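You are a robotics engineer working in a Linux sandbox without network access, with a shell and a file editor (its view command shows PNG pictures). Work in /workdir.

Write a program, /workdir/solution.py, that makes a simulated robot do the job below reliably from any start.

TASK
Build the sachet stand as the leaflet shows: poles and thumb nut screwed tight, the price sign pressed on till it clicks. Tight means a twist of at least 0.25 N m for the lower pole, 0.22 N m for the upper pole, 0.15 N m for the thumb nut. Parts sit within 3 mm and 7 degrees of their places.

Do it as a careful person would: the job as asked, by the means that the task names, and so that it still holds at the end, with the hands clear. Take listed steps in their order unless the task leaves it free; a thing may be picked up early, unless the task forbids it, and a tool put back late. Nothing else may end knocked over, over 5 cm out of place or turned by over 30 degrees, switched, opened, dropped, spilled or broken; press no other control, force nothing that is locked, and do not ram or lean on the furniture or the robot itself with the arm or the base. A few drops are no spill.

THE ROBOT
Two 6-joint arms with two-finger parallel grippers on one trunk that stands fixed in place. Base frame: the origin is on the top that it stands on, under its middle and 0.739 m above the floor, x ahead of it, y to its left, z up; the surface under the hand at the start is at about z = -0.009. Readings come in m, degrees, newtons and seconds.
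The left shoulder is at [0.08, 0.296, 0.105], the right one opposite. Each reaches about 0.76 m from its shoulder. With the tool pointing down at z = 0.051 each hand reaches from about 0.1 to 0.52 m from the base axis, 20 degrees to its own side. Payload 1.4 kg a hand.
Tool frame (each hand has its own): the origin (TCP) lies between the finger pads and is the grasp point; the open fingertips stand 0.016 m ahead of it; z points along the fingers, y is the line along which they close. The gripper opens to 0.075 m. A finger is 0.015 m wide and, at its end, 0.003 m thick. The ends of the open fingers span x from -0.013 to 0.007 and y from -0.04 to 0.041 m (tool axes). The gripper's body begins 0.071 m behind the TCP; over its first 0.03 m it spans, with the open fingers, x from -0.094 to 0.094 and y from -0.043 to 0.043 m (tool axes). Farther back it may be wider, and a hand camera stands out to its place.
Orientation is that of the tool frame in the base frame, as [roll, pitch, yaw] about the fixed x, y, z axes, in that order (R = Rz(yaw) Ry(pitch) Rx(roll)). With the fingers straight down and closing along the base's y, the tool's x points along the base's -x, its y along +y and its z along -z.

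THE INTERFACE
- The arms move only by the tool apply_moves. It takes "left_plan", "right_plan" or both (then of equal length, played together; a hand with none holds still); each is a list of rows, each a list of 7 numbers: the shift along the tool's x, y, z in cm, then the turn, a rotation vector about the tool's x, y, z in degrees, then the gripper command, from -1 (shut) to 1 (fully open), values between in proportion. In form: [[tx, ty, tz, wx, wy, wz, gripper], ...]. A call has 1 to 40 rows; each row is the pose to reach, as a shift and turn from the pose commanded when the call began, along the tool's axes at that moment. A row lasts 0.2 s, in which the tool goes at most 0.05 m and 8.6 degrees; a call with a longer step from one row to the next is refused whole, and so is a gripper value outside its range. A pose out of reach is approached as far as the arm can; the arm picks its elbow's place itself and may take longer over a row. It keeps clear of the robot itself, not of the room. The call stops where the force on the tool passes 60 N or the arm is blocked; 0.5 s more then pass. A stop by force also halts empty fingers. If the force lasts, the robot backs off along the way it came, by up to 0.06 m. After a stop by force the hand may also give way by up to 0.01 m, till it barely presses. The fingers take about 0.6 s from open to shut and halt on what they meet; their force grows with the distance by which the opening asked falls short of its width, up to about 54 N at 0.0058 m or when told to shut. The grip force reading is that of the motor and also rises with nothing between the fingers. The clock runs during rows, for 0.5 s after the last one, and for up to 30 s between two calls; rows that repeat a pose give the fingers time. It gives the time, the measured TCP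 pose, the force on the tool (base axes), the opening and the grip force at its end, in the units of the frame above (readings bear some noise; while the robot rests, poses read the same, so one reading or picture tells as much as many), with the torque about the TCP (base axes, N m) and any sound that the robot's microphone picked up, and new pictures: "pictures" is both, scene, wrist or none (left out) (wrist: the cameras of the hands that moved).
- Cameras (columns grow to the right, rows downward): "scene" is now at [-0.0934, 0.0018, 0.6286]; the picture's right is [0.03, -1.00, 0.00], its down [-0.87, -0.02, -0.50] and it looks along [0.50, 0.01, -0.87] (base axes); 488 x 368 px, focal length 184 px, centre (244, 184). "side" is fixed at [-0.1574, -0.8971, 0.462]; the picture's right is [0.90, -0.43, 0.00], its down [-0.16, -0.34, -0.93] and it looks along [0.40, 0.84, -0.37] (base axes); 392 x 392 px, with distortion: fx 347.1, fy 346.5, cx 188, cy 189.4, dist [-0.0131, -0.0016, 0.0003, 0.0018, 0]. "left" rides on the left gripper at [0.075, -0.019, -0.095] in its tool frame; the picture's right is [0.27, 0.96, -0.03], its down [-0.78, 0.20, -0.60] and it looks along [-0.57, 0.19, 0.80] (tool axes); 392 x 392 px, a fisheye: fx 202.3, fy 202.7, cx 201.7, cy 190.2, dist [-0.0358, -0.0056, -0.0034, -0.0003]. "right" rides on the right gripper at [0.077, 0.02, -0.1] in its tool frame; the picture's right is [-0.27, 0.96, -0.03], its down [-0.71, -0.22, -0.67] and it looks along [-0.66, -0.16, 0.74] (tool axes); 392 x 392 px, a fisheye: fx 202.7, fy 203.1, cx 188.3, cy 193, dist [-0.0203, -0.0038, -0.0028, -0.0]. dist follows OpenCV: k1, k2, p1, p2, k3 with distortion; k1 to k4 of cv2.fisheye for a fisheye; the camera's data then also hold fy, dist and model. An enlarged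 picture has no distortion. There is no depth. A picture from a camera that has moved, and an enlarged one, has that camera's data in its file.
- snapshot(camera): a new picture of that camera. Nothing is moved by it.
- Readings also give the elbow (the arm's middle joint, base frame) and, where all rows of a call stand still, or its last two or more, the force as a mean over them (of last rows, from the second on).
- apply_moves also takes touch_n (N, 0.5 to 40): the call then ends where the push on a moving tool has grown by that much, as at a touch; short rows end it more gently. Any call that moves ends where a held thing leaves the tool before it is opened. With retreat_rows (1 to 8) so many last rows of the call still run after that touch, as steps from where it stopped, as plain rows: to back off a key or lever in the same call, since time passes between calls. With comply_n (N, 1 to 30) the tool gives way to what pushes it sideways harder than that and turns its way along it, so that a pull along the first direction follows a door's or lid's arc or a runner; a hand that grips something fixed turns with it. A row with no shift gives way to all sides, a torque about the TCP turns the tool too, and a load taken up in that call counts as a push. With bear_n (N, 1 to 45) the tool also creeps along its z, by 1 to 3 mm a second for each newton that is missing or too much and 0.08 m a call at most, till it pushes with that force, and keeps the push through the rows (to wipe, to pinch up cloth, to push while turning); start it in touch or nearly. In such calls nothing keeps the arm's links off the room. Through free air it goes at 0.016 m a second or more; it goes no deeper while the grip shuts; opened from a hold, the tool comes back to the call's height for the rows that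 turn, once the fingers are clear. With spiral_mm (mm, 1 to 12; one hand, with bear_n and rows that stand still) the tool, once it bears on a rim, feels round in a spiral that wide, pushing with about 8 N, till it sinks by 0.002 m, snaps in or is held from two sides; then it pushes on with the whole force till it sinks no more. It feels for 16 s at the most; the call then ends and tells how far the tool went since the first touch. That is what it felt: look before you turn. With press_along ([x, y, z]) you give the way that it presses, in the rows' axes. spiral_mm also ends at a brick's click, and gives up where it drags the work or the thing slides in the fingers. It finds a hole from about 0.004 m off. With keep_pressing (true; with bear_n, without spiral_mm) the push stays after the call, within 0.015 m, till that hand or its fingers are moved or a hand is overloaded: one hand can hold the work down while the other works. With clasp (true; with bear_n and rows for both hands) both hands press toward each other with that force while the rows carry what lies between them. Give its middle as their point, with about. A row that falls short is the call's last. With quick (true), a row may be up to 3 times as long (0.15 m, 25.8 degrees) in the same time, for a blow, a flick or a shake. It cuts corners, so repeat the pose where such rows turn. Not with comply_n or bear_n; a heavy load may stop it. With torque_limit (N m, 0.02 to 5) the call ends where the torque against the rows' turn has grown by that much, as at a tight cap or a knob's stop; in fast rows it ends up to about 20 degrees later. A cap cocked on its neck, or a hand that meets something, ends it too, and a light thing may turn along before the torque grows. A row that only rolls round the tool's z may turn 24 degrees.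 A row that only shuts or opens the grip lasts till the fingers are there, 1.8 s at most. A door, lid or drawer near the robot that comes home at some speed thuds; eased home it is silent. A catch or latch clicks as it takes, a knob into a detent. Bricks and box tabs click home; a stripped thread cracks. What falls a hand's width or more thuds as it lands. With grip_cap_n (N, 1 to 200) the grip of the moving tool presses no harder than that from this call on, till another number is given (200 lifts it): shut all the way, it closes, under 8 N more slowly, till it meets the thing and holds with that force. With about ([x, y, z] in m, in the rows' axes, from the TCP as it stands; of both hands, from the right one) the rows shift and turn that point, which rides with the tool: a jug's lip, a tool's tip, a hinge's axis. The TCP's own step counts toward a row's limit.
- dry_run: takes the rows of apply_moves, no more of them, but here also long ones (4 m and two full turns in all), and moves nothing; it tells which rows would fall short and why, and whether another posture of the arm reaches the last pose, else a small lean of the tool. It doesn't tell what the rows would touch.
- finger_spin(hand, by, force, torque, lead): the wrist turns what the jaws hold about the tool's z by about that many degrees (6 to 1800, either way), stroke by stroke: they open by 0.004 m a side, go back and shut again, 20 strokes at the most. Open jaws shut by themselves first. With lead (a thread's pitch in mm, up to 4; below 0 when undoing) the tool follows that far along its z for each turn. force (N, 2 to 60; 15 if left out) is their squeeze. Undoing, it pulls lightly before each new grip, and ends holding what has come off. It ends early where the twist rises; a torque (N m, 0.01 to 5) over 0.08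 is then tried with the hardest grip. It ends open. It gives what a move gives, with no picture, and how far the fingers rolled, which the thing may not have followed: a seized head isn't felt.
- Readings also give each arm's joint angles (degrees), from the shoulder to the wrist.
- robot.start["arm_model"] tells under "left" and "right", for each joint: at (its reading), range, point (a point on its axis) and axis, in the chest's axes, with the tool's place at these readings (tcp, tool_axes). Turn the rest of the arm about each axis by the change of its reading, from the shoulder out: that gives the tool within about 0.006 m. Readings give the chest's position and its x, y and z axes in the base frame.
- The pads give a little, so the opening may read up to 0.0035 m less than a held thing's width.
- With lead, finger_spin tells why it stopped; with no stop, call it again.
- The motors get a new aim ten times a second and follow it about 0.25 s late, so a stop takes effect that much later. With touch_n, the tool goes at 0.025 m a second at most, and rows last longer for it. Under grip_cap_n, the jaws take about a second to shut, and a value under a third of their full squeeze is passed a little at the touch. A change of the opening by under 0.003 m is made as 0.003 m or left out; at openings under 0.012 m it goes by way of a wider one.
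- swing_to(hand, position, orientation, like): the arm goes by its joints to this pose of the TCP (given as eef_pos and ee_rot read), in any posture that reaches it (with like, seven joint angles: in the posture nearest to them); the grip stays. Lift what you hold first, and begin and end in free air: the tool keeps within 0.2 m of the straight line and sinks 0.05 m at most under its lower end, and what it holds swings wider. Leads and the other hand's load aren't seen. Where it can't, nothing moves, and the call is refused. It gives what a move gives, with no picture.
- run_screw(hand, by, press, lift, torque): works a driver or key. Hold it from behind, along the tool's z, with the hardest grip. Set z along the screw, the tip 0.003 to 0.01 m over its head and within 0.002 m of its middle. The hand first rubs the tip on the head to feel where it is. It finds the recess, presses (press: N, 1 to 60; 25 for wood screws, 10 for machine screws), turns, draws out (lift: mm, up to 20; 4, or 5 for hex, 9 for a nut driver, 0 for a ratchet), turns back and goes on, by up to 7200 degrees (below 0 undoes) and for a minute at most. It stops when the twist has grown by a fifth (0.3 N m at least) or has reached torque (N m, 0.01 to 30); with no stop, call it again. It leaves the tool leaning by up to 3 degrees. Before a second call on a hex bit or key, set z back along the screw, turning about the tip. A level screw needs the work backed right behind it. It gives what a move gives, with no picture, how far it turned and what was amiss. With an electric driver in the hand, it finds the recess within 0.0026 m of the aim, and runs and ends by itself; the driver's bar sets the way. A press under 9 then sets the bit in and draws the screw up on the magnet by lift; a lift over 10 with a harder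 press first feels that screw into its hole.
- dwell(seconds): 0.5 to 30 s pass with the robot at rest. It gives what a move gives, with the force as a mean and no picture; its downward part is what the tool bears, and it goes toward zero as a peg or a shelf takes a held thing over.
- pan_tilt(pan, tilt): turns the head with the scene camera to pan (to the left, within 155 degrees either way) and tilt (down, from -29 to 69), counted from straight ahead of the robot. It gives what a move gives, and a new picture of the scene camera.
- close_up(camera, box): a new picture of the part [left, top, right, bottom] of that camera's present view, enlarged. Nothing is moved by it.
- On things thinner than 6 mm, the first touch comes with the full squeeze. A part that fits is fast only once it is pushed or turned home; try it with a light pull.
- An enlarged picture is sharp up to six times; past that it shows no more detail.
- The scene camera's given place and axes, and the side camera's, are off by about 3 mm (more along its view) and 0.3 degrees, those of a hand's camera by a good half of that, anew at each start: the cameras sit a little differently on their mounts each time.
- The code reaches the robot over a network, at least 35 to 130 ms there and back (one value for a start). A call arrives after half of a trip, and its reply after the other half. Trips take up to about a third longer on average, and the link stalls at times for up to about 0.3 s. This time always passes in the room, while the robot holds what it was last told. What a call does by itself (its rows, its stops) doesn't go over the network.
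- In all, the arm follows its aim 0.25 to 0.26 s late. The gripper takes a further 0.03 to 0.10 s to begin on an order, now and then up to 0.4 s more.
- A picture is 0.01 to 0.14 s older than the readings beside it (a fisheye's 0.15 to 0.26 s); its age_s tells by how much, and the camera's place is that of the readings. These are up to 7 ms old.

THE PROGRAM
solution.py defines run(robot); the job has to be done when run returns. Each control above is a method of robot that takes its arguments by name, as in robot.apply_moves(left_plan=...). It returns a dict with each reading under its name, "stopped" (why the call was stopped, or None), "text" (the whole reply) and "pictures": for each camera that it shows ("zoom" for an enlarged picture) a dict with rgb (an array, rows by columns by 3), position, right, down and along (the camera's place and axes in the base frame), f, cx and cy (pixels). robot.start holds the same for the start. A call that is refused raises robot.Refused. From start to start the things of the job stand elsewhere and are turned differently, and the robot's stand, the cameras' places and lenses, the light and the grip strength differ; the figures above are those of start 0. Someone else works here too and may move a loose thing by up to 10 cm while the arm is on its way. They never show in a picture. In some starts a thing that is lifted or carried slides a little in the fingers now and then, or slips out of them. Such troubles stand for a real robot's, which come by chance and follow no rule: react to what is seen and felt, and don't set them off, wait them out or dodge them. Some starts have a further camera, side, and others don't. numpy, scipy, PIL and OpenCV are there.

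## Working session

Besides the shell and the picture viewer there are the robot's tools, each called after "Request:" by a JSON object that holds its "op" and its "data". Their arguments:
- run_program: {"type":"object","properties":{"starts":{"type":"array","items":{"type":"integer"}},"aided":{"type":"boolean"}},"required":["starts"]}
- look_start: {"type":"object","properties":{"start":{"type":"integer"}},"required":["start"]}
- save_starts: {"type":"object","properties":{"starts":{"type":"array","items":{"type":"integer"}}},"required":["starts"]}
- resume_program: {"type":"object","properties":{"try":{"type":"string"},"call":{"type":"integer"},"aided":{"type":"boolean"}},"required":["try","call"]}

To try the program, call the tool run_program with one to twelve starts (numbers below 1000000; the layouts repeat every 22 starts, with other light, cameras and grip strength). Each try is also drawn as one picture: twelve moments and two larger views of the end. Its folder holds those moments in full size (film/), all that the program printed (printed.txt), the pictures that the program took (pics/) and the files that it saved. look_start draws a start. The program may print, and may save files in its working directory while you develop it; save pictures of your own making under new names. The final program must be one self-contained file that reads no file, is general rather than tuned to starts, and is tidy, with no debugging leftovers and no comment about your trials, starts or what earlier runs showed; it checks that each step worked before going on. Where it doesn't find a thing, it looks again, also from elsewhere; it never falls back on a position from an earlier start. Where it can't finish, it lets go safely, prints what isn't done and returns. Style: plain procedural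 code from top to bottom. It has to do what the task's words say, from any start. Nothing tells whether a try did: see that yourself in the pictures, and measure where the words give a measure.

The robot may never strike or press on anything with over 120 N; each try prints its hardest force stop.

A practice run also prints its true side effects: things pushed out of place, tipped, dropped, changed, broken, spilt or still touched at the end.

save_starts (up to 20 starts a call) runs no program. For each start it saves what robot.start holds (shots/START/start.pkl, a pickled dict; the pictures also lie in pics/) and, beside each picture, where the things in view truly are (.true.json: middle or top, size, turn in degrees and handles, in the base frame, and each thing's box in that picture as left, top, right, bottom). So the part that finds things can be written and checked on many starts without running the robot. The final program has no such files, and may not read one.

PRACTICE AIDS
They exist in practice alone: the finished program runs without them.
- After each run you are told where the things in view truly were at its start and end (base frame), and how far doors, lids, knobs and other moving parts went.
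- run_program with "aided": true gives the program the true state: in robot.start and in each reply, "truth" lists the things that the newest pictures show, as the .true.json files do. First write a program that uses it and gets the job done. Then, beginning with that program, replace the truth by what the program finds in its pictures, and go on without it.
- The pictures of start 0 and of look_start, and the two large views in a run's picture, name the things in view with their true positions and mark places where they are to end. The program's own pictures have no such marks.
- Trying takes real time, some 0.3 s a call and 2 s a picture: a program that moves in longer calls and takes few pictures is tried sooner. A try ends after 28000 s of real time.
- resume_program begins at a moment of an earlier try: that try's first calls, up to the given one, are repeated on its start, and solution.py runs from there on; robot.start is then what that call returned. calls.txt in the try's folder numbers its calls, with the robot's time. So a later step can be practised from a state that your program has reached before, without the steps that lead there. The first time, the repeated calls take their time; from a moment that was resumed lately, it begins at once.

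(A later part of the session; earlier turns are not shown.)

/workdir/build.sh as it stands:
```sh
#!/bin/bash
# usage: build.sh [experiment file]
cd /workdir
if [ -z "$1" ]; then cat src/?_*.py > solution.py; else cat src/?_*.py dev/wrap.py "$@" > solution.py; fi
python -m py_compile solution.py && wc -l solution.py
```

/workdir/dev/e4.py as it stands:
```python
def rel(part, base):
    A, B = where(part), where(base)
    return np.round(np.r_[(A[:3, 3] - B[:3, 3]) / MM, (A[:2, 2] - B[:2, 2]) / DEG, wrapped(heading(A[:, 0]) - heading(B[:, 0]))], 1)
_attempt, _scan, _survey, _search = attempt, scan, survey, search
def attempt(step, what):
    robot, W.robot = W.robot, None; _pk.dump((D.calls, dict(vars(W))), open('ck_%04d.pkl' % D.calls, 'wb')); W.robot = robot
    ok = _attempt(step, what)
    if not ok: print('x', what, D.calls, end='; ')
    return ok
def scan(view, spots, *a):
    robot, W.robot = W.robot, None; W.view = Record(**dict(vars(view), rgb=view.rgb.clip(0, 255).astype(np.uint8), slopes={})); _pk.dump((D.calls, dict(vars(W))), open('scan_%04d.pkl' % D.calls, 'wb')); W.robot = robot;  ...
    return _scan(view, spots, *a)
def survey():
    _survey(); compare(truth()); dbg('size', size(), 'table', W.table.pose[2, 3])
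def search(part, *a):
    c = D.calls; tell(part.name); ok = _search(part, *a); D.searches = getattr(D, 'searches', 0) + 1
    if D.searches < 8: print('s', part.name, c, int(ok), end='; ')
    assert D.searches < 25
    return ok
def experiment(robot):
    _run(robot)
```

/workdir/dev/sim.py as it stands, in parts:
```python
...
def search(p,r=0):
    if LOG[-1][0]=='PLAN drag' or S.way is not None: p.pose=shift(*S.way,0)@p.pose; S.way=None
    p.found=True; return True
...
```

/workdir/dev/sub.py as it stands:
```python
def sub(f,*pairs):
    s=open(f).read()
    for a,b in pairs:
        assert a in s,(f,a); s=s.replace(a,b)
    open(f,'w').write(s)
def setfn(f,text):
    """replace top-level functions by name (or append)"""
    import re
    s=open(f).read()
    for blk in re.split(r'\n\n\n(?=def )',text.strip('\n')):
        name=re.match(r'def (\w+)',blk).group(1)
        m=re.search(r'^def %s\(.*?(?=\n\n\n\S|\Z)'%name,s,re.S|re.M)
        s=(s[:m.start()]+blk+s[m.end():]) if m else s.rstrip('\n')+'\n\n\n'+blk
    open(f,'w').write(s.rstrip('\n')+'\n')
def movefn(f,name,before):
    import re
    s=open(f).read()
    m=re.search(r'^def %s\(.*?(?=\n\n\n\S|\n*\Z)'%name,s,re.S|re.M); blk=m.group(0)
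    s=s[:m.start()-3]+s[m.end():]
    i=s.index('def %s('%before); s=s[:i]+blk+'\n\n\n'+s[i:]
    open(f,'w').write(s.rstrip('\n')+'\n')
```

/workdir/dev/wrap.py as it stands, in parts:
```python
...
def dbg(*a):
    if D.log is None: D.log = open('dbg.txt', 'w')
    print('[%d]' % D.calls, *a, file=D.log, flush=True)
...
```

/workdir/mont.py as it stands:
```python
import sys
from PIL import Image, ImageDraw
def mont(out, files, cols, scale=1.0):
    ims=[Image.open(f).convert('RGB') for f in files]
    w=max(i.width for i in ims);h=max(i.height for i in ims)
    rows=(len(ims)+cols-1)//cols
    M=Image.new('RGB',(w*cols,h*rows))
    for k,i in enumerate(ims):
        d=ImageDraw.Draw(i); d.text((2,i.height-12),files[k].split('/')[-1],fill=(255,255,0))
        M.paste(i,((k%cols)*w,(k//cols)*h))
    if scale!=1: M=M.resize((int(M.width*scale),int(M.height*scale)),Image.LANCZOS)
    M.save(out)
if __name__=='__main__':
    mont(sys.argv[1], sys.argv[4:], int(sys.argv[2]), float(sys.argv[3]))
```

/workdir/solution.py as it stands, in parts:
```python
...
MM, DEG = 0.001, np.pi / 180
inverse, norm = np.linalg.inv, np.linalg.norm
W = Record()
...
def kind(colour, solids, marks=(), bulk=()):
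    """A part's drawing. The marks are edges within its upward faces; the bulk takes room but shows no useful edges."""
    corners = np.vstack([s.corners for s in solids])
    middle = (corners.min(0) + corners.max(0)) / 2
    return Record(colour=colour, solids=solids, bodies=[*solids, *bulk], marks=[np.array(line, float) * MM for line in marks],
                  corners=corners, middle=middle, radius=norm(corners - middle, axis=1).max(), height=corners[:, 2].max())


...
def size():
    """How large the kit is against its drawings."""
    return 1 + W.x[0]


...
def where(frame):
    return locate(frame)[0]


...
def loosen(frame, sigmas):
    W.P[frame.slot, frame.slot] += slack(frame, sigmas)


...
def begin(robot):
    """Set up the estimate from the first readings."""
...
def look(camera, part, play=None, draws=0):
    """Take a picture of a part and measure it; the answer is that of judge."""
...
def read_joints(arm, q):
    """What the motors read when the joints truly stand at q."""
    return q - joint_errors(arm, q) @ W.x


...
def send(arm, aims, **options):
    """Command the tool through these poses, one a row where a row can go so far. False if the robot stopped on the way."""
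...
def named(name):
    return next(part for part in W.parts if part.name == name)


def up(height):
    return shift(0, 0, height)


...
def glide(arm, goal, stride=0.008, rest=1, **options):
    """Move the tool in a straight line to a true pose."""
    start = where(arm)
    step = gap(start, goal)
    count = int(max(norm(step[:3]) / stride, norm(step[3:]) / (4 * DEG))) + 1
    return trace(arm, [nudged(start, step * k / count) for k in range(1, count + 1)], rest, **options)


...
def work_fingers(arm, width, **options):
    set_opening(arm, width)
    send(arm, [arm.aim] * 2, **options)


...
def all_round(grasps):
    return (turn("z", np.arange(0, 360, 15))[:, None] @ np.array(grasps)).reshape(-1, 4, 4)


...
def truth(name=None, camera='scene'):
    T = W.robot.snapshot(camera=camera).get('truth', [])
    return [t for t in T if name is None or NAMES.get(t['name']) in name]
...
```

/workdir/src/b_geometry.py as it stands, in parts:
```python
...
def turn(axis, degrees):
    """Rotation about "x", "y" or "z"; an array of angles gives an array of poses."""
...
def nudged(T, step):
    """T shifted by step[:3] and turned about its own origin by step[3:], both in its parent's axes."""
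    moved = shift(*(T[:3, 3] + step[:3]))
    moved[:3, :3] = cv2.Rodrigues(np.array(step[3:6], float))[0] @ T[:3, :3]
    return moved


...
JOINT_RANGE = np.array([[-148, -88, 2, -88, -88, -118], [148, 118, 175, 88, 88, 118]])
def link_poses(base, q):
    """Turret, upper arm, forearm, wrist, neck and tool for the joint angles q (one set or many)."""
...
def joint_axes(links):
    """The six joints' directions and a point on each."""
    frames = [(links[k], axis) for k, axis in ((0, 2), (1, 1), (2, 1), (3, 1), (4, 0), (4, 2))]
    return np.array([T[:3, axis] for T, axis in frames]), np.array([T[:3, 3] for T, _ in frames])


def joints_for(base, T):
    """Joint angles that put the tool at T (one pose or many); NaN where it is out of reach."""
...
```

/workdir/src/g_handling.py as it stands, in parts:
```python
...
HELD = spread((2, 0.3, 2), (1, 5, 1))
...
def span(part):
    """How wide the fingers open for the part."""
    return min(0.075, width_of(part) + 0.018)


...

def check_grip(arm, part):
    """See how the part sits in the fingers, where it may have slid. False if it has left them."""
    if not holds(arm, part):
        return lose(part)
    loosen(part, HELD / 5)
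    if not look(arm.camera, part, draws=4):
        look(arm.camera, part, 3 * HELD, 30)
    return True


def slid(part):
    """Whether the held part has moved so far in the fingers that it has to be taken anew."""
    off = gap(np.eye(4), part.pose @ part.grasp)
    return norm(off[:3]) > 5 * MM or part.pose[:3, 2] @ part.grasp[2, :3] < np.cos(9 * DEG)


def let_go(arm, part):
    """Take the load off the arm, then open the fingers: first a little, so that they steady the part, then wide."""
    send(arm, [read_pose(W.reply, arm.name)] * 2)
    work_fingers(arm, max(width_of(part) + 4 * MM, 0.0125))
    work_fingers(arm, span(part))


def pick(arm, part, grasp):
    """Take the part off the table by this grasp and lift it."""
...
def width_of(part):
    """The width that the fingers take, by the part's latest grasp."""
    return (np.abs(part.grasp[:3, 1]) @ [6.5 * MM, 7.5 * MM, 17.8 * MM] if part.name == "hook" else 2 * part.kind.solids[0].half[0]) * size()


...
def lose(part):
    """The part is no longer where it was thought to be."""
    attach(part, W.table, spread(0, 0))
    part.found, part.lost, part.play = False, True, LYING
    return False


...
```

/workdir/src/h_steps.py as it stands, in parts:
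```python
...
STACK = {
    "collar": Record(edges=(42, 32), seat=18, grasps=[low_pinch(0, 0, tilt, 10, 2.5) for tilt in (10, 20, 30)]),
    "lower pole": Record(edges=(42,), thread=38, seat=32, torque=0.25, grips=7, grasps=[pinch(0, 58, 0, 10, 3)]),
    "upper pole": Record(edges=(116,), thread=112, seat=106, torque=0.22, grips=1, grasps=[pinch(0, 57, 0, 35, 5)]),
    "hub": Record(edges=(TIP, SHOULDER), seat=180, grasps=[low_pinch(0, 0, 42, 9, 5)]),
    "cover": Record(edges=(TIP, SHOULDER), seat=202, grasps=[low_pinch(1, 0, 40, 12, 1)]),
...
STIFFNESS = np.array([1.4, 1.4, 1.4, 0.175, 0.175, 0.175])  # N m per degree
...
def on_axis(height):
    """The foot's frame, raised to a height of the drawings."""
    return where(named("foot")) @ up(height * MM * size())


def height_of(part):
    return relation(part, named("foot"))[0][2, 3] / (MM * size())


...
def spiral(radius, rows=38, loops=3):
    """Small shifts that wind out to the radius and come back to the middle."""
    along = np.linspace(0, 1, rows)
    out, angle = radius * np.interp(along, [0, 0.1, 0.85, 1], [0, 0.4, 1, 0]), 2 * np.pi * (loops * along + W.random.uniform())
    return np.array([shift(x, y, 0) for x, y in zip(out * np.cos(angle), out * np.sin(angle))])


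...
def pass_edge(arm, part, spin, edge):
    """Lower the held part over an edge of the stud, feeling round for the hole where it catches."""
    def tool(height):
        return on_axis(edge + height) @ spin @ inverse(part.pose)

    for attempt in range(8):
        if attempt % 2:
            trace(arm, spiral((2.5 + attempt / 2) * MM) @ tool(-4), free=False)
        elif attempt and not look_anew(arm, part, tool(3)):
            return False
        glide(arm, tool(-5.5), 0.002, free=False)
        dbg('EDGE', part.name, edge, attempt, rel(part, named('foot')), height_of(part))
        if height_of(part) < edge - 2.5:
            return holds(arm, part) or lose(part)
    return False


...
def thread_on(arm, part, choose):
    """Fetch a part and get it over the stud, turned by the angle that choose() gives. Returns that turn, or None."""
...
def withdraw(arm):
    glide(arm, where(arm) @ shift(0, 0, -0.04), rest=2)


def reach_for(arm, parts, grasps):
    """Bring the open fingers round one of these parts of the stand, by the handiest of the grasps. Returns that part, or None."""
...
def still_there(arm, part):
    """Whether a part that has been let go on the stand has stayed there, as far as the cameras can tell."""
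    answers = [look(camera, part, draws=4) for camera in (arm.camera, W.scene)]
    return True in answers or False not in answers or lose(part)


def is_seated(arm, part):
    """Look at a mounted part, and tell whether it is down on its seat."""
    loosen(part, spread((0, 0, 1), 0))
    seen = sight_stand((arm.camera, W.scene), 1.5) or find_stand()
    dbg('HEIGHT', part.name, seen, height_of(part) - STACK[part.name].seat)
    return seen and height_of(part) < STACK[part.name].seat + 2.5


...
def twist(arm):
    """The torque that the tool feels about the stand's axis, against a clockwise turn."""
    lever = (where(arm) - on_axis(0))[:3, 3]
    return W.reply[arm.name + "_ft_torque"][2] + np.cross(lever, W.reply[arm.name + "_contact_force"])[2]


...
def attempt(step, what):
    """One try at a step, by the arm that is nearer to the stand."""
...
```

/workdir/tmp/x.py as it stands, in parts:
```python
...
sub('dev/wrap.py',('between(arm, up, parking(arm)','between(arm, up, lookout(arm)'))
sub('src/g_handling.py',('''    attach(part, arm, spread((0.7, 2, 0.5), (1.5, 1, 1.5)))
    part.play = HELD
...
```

View /workdir/tmp/a.png

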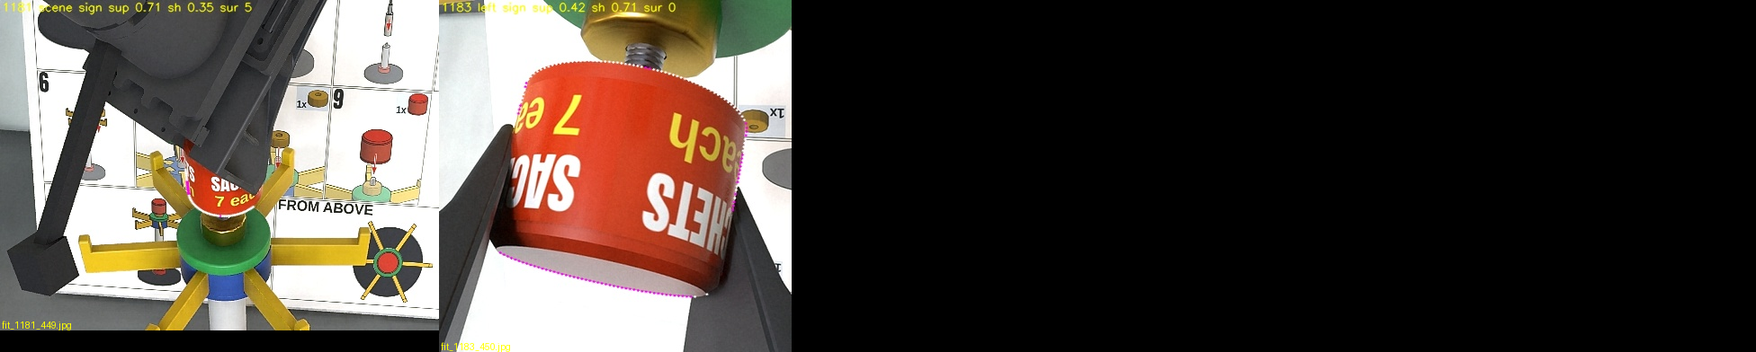

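```bash
cd /workdir && cat > tmp/s.py <<'EOF'
import glob,re,collections
R=collections.defaultdict(list)
for d in sorted(glob.glob('runs/0[12]*_start*')):
    try: L=open(d+'/dbg.txt').read().split('\n')
    except: continue
    k=[i for i,l in enumerate(L) if 'EDGE sign' in l]
    if not k: continue
    top=0;res=None
    for l in L[k[0]:]:
        m=re.search(r' F \[(\S+), (\S+), (\S+)\] M \[(\S+), (\S+), (\S+)\]',l)
        if m:
            top=max(top,float(m[3]))
            if 'snap' in l: res='snap %.0f (top %.0f)'%(float(m[3]),top); break
    s=int(d.split('start')[1]); R[s%22].append('%s/%d: %s'%(d[5:8],s,res or 'NONE %.0f'%top))
for k in sorted(R): print(k,'; '.join(R[k]))
EOF
python tmp/s.py
```

```text
0 016/0: NONE 13; 022/44: snap 17 (top 17); 023/66: snap 24 (top 24); 026/88: snap 10 (top 10)
1 020/23: snap 7 (top 7); 022/45: snap 16 (top 16); 023/67: NONE 26; 026/89: snap 12 (top 12)
2 022/46: NONE 24; 023/68: NONE 19; 026/90: NONE 28
3 023/69: snap 8 (top 8); 026/91: snap 12 (top 12)
4 023/70: NONE 28; 026/92: NONE 32
5 022/49: snap 10 (top 10); 023/71: snap 31 (top 31); 026/93: snap 16 (top 16)
6 023/72: snap 18 (top 18); 026/94: snap 16 (top 16)
7 019/7: snap 14 (top 14); 020/29: snap 17 (top 17); 022/51: snap 12 (top 12); 023/73: snap 22 (top 22); 026/95: snap 13 (top 13)
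8 022/52: snap 22 (top 22); 023/74: snap 8 (top 8); 026/96: snap 3 (top 27)
9 020/31: snap 3 (top 28); 023/75: NONE 23; 026/97: NONE 30
10 020/32: snap 7 (top 7); 022/54: snap 9 (top 9); 023/76: NONE 23; 026/98: snap 27 (top 27)
11 023/77: snap 24 (top 24); 026/99: snap 13 (top 13)
```

```bash
cd /workdir && cat > tmp/p.py <<'EOF'
import sys; sys.path.insert(0,'dev')
from sub import *
f='src/h_steps.py'
setfn(f,'''
def bear(arm, tools, force):
    """Aim the motors so that the tool, led through these true poses, presses down the stand's axis with the force."""
    aims = []
    for q in joints_for(arm.base.pose, np.array([*tools, tools[-1], tools[-1]])):
        axes, pivots = joint_axes(link_poses(arm.base.pose, q))
        aims.append(read_joints(arm, q) - force * np.cross(axes, on_axis(0)[:3, 3] - pivots)[:, 2] / STIFFNESS)
    return not np.isnan(aims).any() and send(arm, link_poses(arm.nominal, np.clip(aims, *JOINT_RANGE))[5])


def tighten(arm, torque, rows):
    """With the hardest grip, press down and turn on toward this twist, in small steps of so many rows. Returns the twist that was held."""
    work_fingers(arm, 0, grip_cap_n=200)
    tool, twists = inverse(on_axis(0)) @ where(arm), []
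    for _ in range(14):
        tools = turn("z", np.linspace(0, -np.clip((torque - twist(arm)) / 0.17, 0, 3), rows)) @ tool
        bear(arm, on_axis(0) @ tools, 13)
        tool, twists = tools[-1], twists + [twist(arm)]
    dbg('TIGHT', np.array(twists), W.reply[arm.name + "_contact_force"])
    bear(arm, [where(arm)], 0)
    return sorted(twists)[-4]


def press_on(arm, name):
    """Put the sign on the stud and press harder and harder till it clicks, rocking it a little if it jams."""
    part, seat = named(name), STACK[name].seat
    if part.parent is not named("foot"):
        W.clicked = False
        spin = thread_on(arm, part, middle_of)
        if spin is None:
            return False
        glide(arm, on_axis(seat) @ spin @ inverse(part.pose), 0.002, free=False)
    elif reach_for(arm, [part], all_round(STACK[name].grasps)):
        work_fingers(arm, 0)
    else:
        return False
    tool, pivot = where(arm), on_axis(seat + 6)
    for force, rock in (6, 0), (10, 0), (14, 0), (14, 2), (16, 3), (16, 4), (22, 3), (22, 4), (28, 3), (28, 5), (33, 4):
        tilts = [nudged(np.eye(4), np.r_[0, 0, 0, T[:3, 3]]) for T in spiral(rock * DEG, 24 if rock else 2, 2)]
        if W.clicked or not bear(arm, pivot @ tilts @ inverse(pivot) @ tool, force) or (tool - where(arm))[2, 3] > 0.022:
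            break
        dbg('PRESS', force, rock, rel(part, named('foot')), height_of(part))
    bear(arm, [up(-1.5 * MM) @ tool], 0)
    mount(arm, part, seat + 2 * (not W.clicked))
    withdraw(arm)
    seated = is_seated(arm, part)
    if not W.clicked:
        still_there(arm, part)
    return seated and W.clicked
''')
EOF
python tmp/p.py; grep -n "def nudged" -A8 src/b_geometry.py; cat > dev/e7.py <<'EOF'
_dbg = dbg
def dbg(*a):
    _dbg(*a)
    if a[0] in ('THREAD', 'TWIST', 'TIGHT', 'MOUNT') or a[0] == 'EDGE' and 'pole' in a[1]:
        _dbg('ANG', a[0], [(t['name'][:5], t['yaw'], t['centre'][2]) for t in truth(('foot', 'lower pole', 'upper pole', 'collar'))])
_mount = mount
def mount(*a):
    _mount(*a); dbg('MOUNT')
def experiment(robot):
    begin(robot); survey()
    STACK['lower pole'].grips = 1
    bare = abs(on_axis(0)[1, 3]) > 0.1
    for step in [(slip_on, "collar"), (screw_on, "lower pole"), (screw_on, "upper pole"), (press_on, "sign")][int(bare):]:
        any(attempt(*step) for _ in range(3))
    print('bare' if bare else '', W.clicked)
EOF
./build.sh dev/e4.py dev/e7.py && python -c "exec(open('solution.py').read())"; ./dv 026_start89 480 800 'PLAN|SEARCH|OPTION|TRUTH|STEP|heard|stopped|STUD' 150 | head -40
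```

```text
33:def nudged(T, step):
34-    """T shifted by step[:3] and turned about its own origin by step[3:], both in its parent's axes."""
35-    moved = shift(*(T[:3, 3] + step[:3]))
36-    moved[:3, :3] = cv2.Rodrigues(np.array(step[3:6], float))[0] @ T[:3, :3]
37-    return moved
38-
39-
40-def gap(A, B):
41-    """The step that nudges A onto B."""
2266 solution.py
[495] STEP lower pole True
[495] PLAN upper pole 5.0 right -.82 False
[505] TRUTH upper pole [.484,-.23,.064] yaw -132.0 tilt 2 [-.001,.129]
[505] SEARCH upper pole
[515] OPTION upper pole .44 [.5 -.18 .01] 89 [-1. 0. 0.] False False
[515] OPTION upper pole .44 [.5 -.08 .01] -92 [-1. 0. 0.] False False
[515] OPTION upper pole .43 [.48 -.15 .03] -88 [-.98 -.07 -.2] True False
[515] OPTION upper pole .43 [.5 -.06 .01] -91 [-1. 0. 0.] False False
[515] OPTION upper pole .41 [.53 -.55 .01] -89 [-1. 0. 0.] False False
[515] OPTION upper pole .39 [.53 -.64 .01] 90 [-1. 0. 0.] False False
[515] OPTION upper pole .35 [.54 .18 .01] -97 [-1. 0. 0.] False False
[515] OPTION upper pole .33 [.5 .17 .01] -82 [-1. 0. 0.] False False
[515] OPTION upper pole .32 [.54 -.68 .01] 99 [-1. 0. 0.] False False
[515] OPTION upper pole .31 [.54 -.02 .01] -99 [-1. 0. 0.] False False
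[515] OPTION upper pole .27 [.5 .14 .01] -82 [-1. 0. 0.] False False
[515] OPTION upper pole .0 [.45 .17 .03] -78 [-1. 0. 0.] False False
[515] OPTION upper pole .44 [.5 -.18 .01] 89 [-1. 0. 0.] False False
[515] OPTION upper pole .44 [.5 -.08 .01] -92 [-1. 0. 0.] False False
[515] OPTION upper pole .43 [.48 -.15 .03] -88 [-.98 -.07 -.2] True False
[515] OPTION upper pole .43 [.5 -.06 .01] -91 [-1. 0. 0.] False False
[515] OPTION upper pole .41 [.53 -.55 .01] -89 [-1. 0. 0.] False False
[515] OPTION upper pole .39 [.53 -.64 .01] 90 [-1. 0. 0.] False False
[515] OPTION upper pole .35 [.54 .18 .01] -97 [-1. 0. 0.] False False
[515] OPTION upper pole .33 [.5 .17 .01] -82 [-1. 0. 0.] False False
[515] OPTION upper pole .32 [.54 -.68 .01] 99 [-1. 0. 0.] False False
[515] OPTION upper pole .31 [.54 -.02 .01] -99 [-1. 0. 0.] False False
[515] OPTION upper pole .27 [.5 .14 .01] -82 [-1. 0. 0.] False False
[515] OPTION upper pole .0 [.45 .17 .03] -78 [-1. 0. 0.] False False
[525] OPTION upper pole .44 [.5 -.19 .01] 89 [-1. 0. 0.] False False
[525] OPTION upper pole .41 [.5 -.06 .01] -90 [-1. 0. 0.] False False
[525] OPTION upper pole .4 [.53 -.18 .01] 92 [-1. 0. 0.] False False
[525] OPTION upper pole .39 [.5 -.16 .01] 83 [-1. 0. 0.] False False
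[525] OPTION upper pole .34 [.54 .18 .01] -97 [-1. 0. 0.] False False
[525] OPTION upper pole .34 [.53 -.14 .01] 97 [-1. 0. 0.] False False
[525] OPTION upper pole .32 [.5 .18 .01] -82 [-1. 0. 0.] False False
[525] OPTION upper pole .31 [.54 -.02 .01] -98 [-1. 0. 0.] False False
[525] OPTION upper pole .3 [.5 -.08 .01] -83 [-1. 0. 0.] False False
[525] OPTION upper pole .3 [.54 -.52 0.] -16 [0. 0. 1.] False False
[525] OPTION upper pole .0 [.45 .17 .03] -77 [-1. 0. 0.] False False
[525] OPTION upper pole .0 [.47 .1 .02] 106 [-1. 0. 0.] False False
```

```bash
cd /workdir && ./dv 026_start89 495 505 '.' 150; ./dv 026_start89 526 830 'PLAN|SEARCH|True$|TRUTH|STEP|heard|stopped|STUD' 130 | head -50; ./dv 026_start89 60 70 'CMP upper'
```

```text
[495] fit scene lower pole sup .78 sh .39 sur 2 mm [0. .3 .3] deg [.1 .3 1.]
[495] HEIGHT lower pole True .11131815268040413
[495] STEP lower pole True
[495] PLAN upper pole 5.0 right -.82 False
[496] mv r 26} t 1389.2 [.4545,-.2298,.1172] F [2.6,1.3,1.3] M [-.02,.06,.05] w .0436 .0
[496] MISS .2 3
[497] fit right upper pole sup .72 sh 1.00 sur 4 mm [-1.5 -1.7 1.5] deg [-.6 -10.6 1.8]
[498] mv r 8} t 1391.4 [.4766,-.2304,.0816] F [-.4,-.5,1.2] M [.02,.02,.04] w .0436 .1
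[499] fit right upper pole sup .65 sh 1.00 sur 6 mm [-.7 -.3 .6] deg [-1.1 -16.1 3.1]
[500] mv r 7} t 1393.5 [.4927,-.2307,.0574] F [-3.2,-1.3,-.8] M [-.03,.04,.03] w .0436 .0
[501] mv r 2} t 1394.4 [.494,-.2299,.0589] F [-2.7,-1.9,-1.3] M [.04,.0,.02] w .0436 .1
[502] mv r 2} t 1395.5 [.4944,-.2288,.0592] F [-.4,-.3,.8] M [.03,.05,.0] w .0436 .1
[503] mv r 2} t 1396.7 [.4943,-.2291,.0588] F [-.7,-.9,1.7] M [.01,.03,-.01] w .0241 50.6
[504] mv r 7} t 1398.6 [.4901,-.2299,.0909] F [-.1,-.5,-.1] M [.02,-.05,.0] w .0119 50.4
[505] TRUTH upper pole [.484,-.23,.064] yaw -132.0 tilt 2 [-.001,.129]
[505] SEARCH upper pole
[527] OPTION upper pole .66 [.56 -.51 .01] 2 [-1. 0. 0.] False True
[537] STUD (np.float32(.0),np.float32(.0))
[538] TRUTH upper pole [.576,-.368,.214] yaw 141.0 tilt 39 [.152,.275]
[538] SEARCH upper pole
[570] OPTION upper pole .52 [.52 -.66 .01] 91 [-1. 0. 0.] False True
[580] STUD (np.float32(14.5168),np.float32(.0))
[581] TRUTH upper pole [.342,-.585,.201] yaw -87.0 tilt 59 [.157,.245]
[581] SEARCH upper pole
[603] OPTION upper pole .6 [.7 .2 .01] 81 [-1. 0. 0.] False True
[613] STUD (np.float32(11.666163),np.float32(12.925515))
[614] TRUTH upper pole [.244,-.338,.294] yaw -141.0 tilt 9 [.228,.36]
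[614] SEARCH upper pole
[637] OPTION upper pole .63 [.5 -.08 .01] -92 [-1. 0. 0.] False True
[647] STUD (np.float32(16.713547),np.float32(.0))
[648] TRUTH upper pole [.465,-.178,.209] yaw 168.0 tilt 64 [.169,.248]
[648] SEARCH upper pole
[670] OPTION upper pole .59 [.5 -.1 .01] -92 [-1. 0. 0.] False True
[680] STUD (np.float32(.0),np.float32(.0))
[681] TRUTH upper pole [.405,-.195,.191] yaw 154.0 tilt 65 [.151,.231]
[681] SEARCH upper pole
[703] OPTION upper pole .63 [.33 -.64 .01] 11 [-1. 0. 0.] False True
[713] STUD (np.float32(7.837165),np.float32(7.8948393))
[714] TRUTH upper pole [.388,-.591,.182] yaw -61.0 tilt 66 [.139,.224]
[714] SEARCH upper pole
[736] OPTION upper pole .53 [.43 -.67 .01] -175 [-1. 0. 0.] False True
[747] STUD (np.float32(5.2156587),np.float32(2.6135223))
[748] TRUTH upper pole [.357,-.649,.159] yaw -34.0 tilt 70 [.12,.198]
[748] SEARCH upper pole
[770] OPTION upper pole .6 [.46 -.07 .02] 157 [-.96 -.25 -.14] True True
[780] STUD (np.float32(3.2803164),np.float32(3.5820599))
[780] PLAN upper pole 4.0 right -.5 [.28 -.23 -0. 1.]
[783] PLAN upper pole none 3.9915144022476743 0
[783] PLAN upper pole 4.0 right -.5 [.3 -.22 -0. 1.]
[785] mv r 16} t 1746.8 [.4708,-.1375,.0737] F [.5,-.1,.6] M [-.06,.04,.02] w .0429 .0 heard: thud
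[787] TRUTH upper pole [.272,-.257,.012] yaw 51.0 tilt 90 [-.006,.03]
[787] SEARCH upper pole
[797] OPTION upper pole .75 [.33 -.3 .01] 141 [-1. 0. 0.] False True
[799] STUD (np.float32(3.0422928),np.float32(1.5788898))
[799] PLAN upper pole 4.9 right -.57 [.41 -.22 -0. 1.]
[822] PLAN upper pole 5.0 right -.82 False
[63] CMP upper pole [2.3 1.7 -2.2] yaw 1/-125 tilt 0
```

```bash
cd /workdir && cat src/d_vision.py | sed -n '/^def match/,$p'; shopt -s nullglob; python mont.py tmp/a.png 4 0.9 runs/026_start89/fit_0{49[5-9],50[0-4],53[4-7],57[6-9],580}*.jpg
```

```text
def match(view, part, play, draws=0):
    """Fit a part that may have moved by its play, from its estimated pose and so many others near that."""
    T, H = relation(part, view.camera)
    H = with_size(H)
    covariance = 2 * H @ W.P @ H.T + H[:, part.slot] @ slack(part, play) @ H[:, part.slot].T
    covariance += np.diag(np.r_[spread(0.3, 0.3), 0] ** 2)
    middle = carry(scaled(T), part.kind.middle[None])
    if middle[0, 2] < 0.03:
        return None
    hiding = screens(view.camera, part, T)
    cross = Record(points=np.repeat(middle, 2, 0), normal=np.eye(2), mark=np.ones(2, bool))
    rates = edge_rates(view, cross, T[:3, 3])[:, :7]
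    scatter = rates @ covariance @ rates.T + np.eye(2)
    gain = covariance @ rates.T @ inverse(scatter)
    steps = np.random.default_rng(0).multivariate_normal(np.zeros(7), covariance, draws + 1, check_valid="ignore")
    steps[0], starts = 0, []
    for step in steps - steps @ rates.T @ gain.T:
        edges = outline(view, part.kind, nudged(T, step), hiding, 90)
        if len(edges.points) >= 8:
            moved, score = best_shift(view, edges, scatter)
            starts.append((score * edges.share ** 0.3, nudged(T, step + gain @ moved)))
    starts.sort(key=lambda start: -start[0])
    window = np.clip(np.sqrt(scatter.trace()) / 2, 3, 9)
    fits = [fit_edges(view, part.kind, pose, covariance, hiding, window) for _, pose in starts[:3]]
    return max(filter(None, fits), key=lambda fit: fit.support * fit.share ** 0.3, default=None)


def measurement(camera, part, fit):
    """A fit as rows for the Kalman filter."""
    T, H = relation(part, camera)
    blur = fit.rates[:, :6] * spread(0.1 + 0.3 * norm(T[:3, 3]), 0.25)
    if part.kind.colour not in HUES:
        blur = np.c_[2 * blur, fit.rates[:, :3] @ carry(T, part.kind.middle[None])[0] * 0.02]
    whiten = inverse(np.linalg.cholesky(np.eye(7) + blur @ blur.T))
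    return whiten @ fit.rates @ with_size(H), whiten @ (fit.misfit + fit.rates[:, :6] @ gap(T, fit.pose))


ARM_SOLIDS = [(0, disc(40, 0, 70, sides=12)), (0, block((-40, 57), (-43, 43), (68, 143))), (1, block((-40, 40), (-45, 45), (0, 305))),
              (2, block((-40, 280), (-42, 42), (-20, 100))), (3, block((-35, 85), (-35, 35), (-110, 35))),
              (5, block((-76, -12), (-32, 32), (-200, -85))), (5, block((-15, 105), (-35, 35), (-135, -95)))]
NEEDED = {"steel": 0.3, "white": 0.3, "blue": 0.38, "red": 0.36}


def judge(view, part, play=None, draws=0):
    """Measure a part in a picture. True if it is there, False if it is not, None if the picture can't tell."""
    play = part.play if play is None else play
    fit = match(view, part, play, draws)
    if fit is None or fit.share < 0.25:
        return None
    if fit.support < NEEDED.get(part.kind.colour, 0.45):
        return False
    H, misfit = measurement(view.camera, part, fit)
    if surprise(H, misfit) > 22:
        before = W.P.copy()
        loosen(part, play)
        if surprise(H, misfit) > 45:
            W.P = before
            return False
    absorb(H, misfit)
    return True


def close_up(camera, points, margin):
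    """An enlarged picture round points given in the camera's axes, or None if they are out of its view."""
    if np.median(points[:, 2] / norm(points, axis=1)) < 0.5:
        return None
    pixels, whole = lens_pixels(camera, points), np.array(camera.lens["rgb"].shape[1::-1])
    border = margin * camera.lens["f"] / norm(points.mean(0))
    middle, half = (pixels.min(0) + pixels.max(0)) / 2, np.maximum(np.ptp(pixels, axis=0) / 2 + border, whole / 12)
    if (middle < 0).any() or (middle > whole).any():
        return None
    box = np.r_[np.maximum(middle - half, 0), np.minimum(middle + half, whole)].astype(int).tolist()
    return developed(camera, W.robot.close_up(camera=camera.name, box=box)["pictures"]["zoom"])


def in_sight(camera, part):
    """The share of a part's edges that nothing known hides from the camera."""
    T = relation(part, camera)[0]
    middle = carry(scaled(T), part.kind.middle[None])[0]
    if middle[2] < 0.5 * norm(middle):
        return 0
    blank = Record(f=200, centre=np.array([350, 350]), rgb=np.empty((700, 700, 0)))
    return outline(blank, part.kind, T, screens(camera, part, T), 60).share


def look(camera, part, play=None, draws=0):
    """Take a picture of a part and measure it; the answer is that of judge."""
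    if in_sight(camera, part) < 0.25:
        return None
    margin = 3 * MM + 2.5 * max(doubt(part, camera)[:2].max(), (part.play if play is None else play)[:3].max())
    view = close_up(camera, carry(scaled(relation(part, camera)[0]), part.kind.corners), margin)
    return view and judge(view, part, play, draws)
```

View /workdir/tmp/a.png

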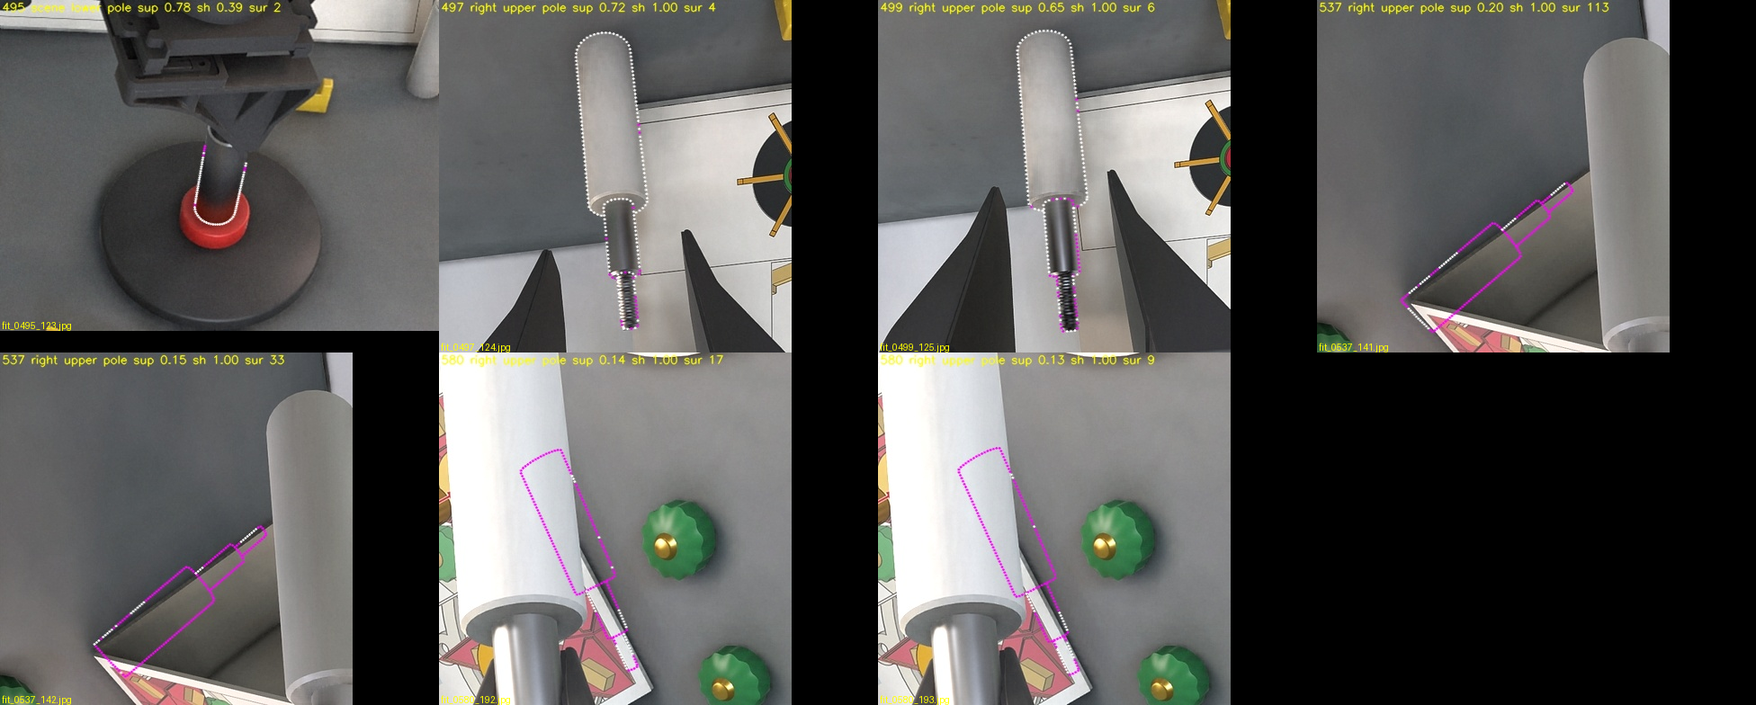

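```bash
cd /workdir && cat > tmp/p.py <<'EOF'
import sys; sys.path.insert(0,'dev')
from sub import *
f='src/g_handling.py'
setfn(f,'''
def check_grip(arm, part):
    """See how the part sits in the fingers, where it may have slid. False if it has left them."""
    if not holds(arm, part):
        work_fingers(arm, span(part))
        return lose(part)
    if by_stud(arm, part) and not slid(part):
        hold = 90 * MM if arm.opening > 9 * MM else part.kind.height - 5 * MM
        part.pose = part.pose @ up(inverse(part.pose)[2, 3] - hold * size())
        loosen(part, 3 * HELD)
    loosen(part, HELD / 5)
    if not look(arm.camera, part, draws=4):
        look(arm.camera, part, 3 * HELD, 30)
    return True


def holds(arm, part):
    return part.parent is arm and (0.8 * width_of(part) - 3.5 * MM < arm.opening < width_of(part) + 2 * MM or by_stud(arm, part))


def by_stud(arm, part):
    """Whether a pole has slid through the fingers so far that they have shut on its stud."""
    return part.name.endswith("pole") and 3 * MM < arm.opening < 14 * MM
''')
movefn(f,'by_stud','holds')
sub(f,('''    if not holds(arm, part):
        arm.barred.append''','''    if abs(arm.opening + 1.5 * MM - width_of(part)) > 3.5 * MM:
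        arm.barred.append'''))
sub('src/h_steps.py',('return holds(arm, part) or lose(part)','return holds(arm, part) or check_grip(arm, part)'))
EOF
python tmp/p.py; ./build.sh dev/e4.py dev/e7.py && python -c "exec(open('solution.py').read())"; ./dv 026_start92 440 490 'PLAN|SEARCH|True$|TRUTH|STEP|heard|stopped|STUD' 170;  ./dv 026_start91 560 600 'PLAN|HOOK|STEP|heard|stopped' 170; ./dv 026_start97 0 1200 'YAW' 170 | awk 'NR%6==0' | cut -c1-60
```

```text
2276 solution.py
[448] STEP lower pole True
[448] PLAN upper pole 5.0 right -.82 False
[461] mv r 19} t 1099.9 [.3826,-.2487,.1468] F [-1.3,-.2,-1.0] M [.01,-.01,-.04] w .0 43.9 stopped in row 6 (right hand): the held thing left the tool; the commanded pose
[462] STEP upper pole False
[463] TRUTH upper pole [.372,-.289,.062] yaw -99.0 tilt 0 [.0,.124]
[463] SEARCH upper pole
[474] OPTION upper pole .82 [.37 -.29 0.] 12 [0. 0. 1.] False True
[474] PLAN upper pole 5.0 right -.82 False
[560] PLAN hook none 2.390401842922415 0
[560] PLAN hook 1.4 left -.87 [.28 .2 -0. 1.]
[561] PLAN hook none 1.3515593898804559 1
[561] PLAN hook none .9879240861291397 2
[561] PLAN drag hook 7.256778830839532 right [.07 -0.] [-.59 .47 -.65]
[563] PLAN hook 1.0 left -.77 [.31 .2 -0. 1.]
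[564] PLAN hook none .9845009857420731 3
[564] PLAN hook .8 left -1.0 [.4 .16 -0. 1.]
[565] PLAN hook none .8242704530257099 4
[565] PLAN hook .5 left -.97 [.32 .25 -0. 1.]
[566] PLAN hook none .5060082488893128 5
[566] PLAN drag hook 7.3062972668017006 right [.07 -0.] [-.6 .4 -.69]
[567] PLAN hook .5 left -.94 [.41 .33 -0. 1.]
[568] PLAN hook none .5020798479240365 6
[568] PLAN hook none None 7
[568] PLAN hook none None 8
[568] PLAN sign 5.0 left -.94 [.36 .22 -0. 1.]
[589] PLAN hook none None 9
[589] PLAN hook none None 10
[589] PLAN hook none None 11
[589] PLAN drag hook 7.233319011485846 right [.07 -0.] [-.66 .32 -.68]
[591] PLAN hook none None 12
[591] PLAN hook none None 13
[591] PLAN hook none None 14
[591] PLAN drag hook 7.229713939213818 right [.07 -0.] [-.48 .48 -.73]
[592] PLAN hook none None 15
[592] PLAN hook none None 16
[592] PLAN hook none None 17
[592] PLAN hook none None 18
[592] PLAN hook none None 19
[592] PLAN hook none None 20
[592] STEP 1 False
[592] PLAN hook 4.8 right -.97 [.21 -.22 -0. 1.]
[294] YAW -.0 tool -35.4 [('stand',57.0),('lower',165.0),('u
[328] YAW .6 tool -39.5 [('stand',55.0),('lower',144.0),('up
[362] YAW .66 tool -43.2 [('stand',51.0),('lower',128.0),('u
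[397] YAW .69 tool -46.6 [('stand',47.0),('lower',115.0),('u
[430] YAW .07 tool -46.6 [('stand',44.0),('lower',105.0),('u
[558] YAW .02 tool -55.6 [('stand',13.0),('lower',70.0),('up
[1096] YAW .58 tool -71.9 [('stand',2.0),('lower',59.0),('up
```

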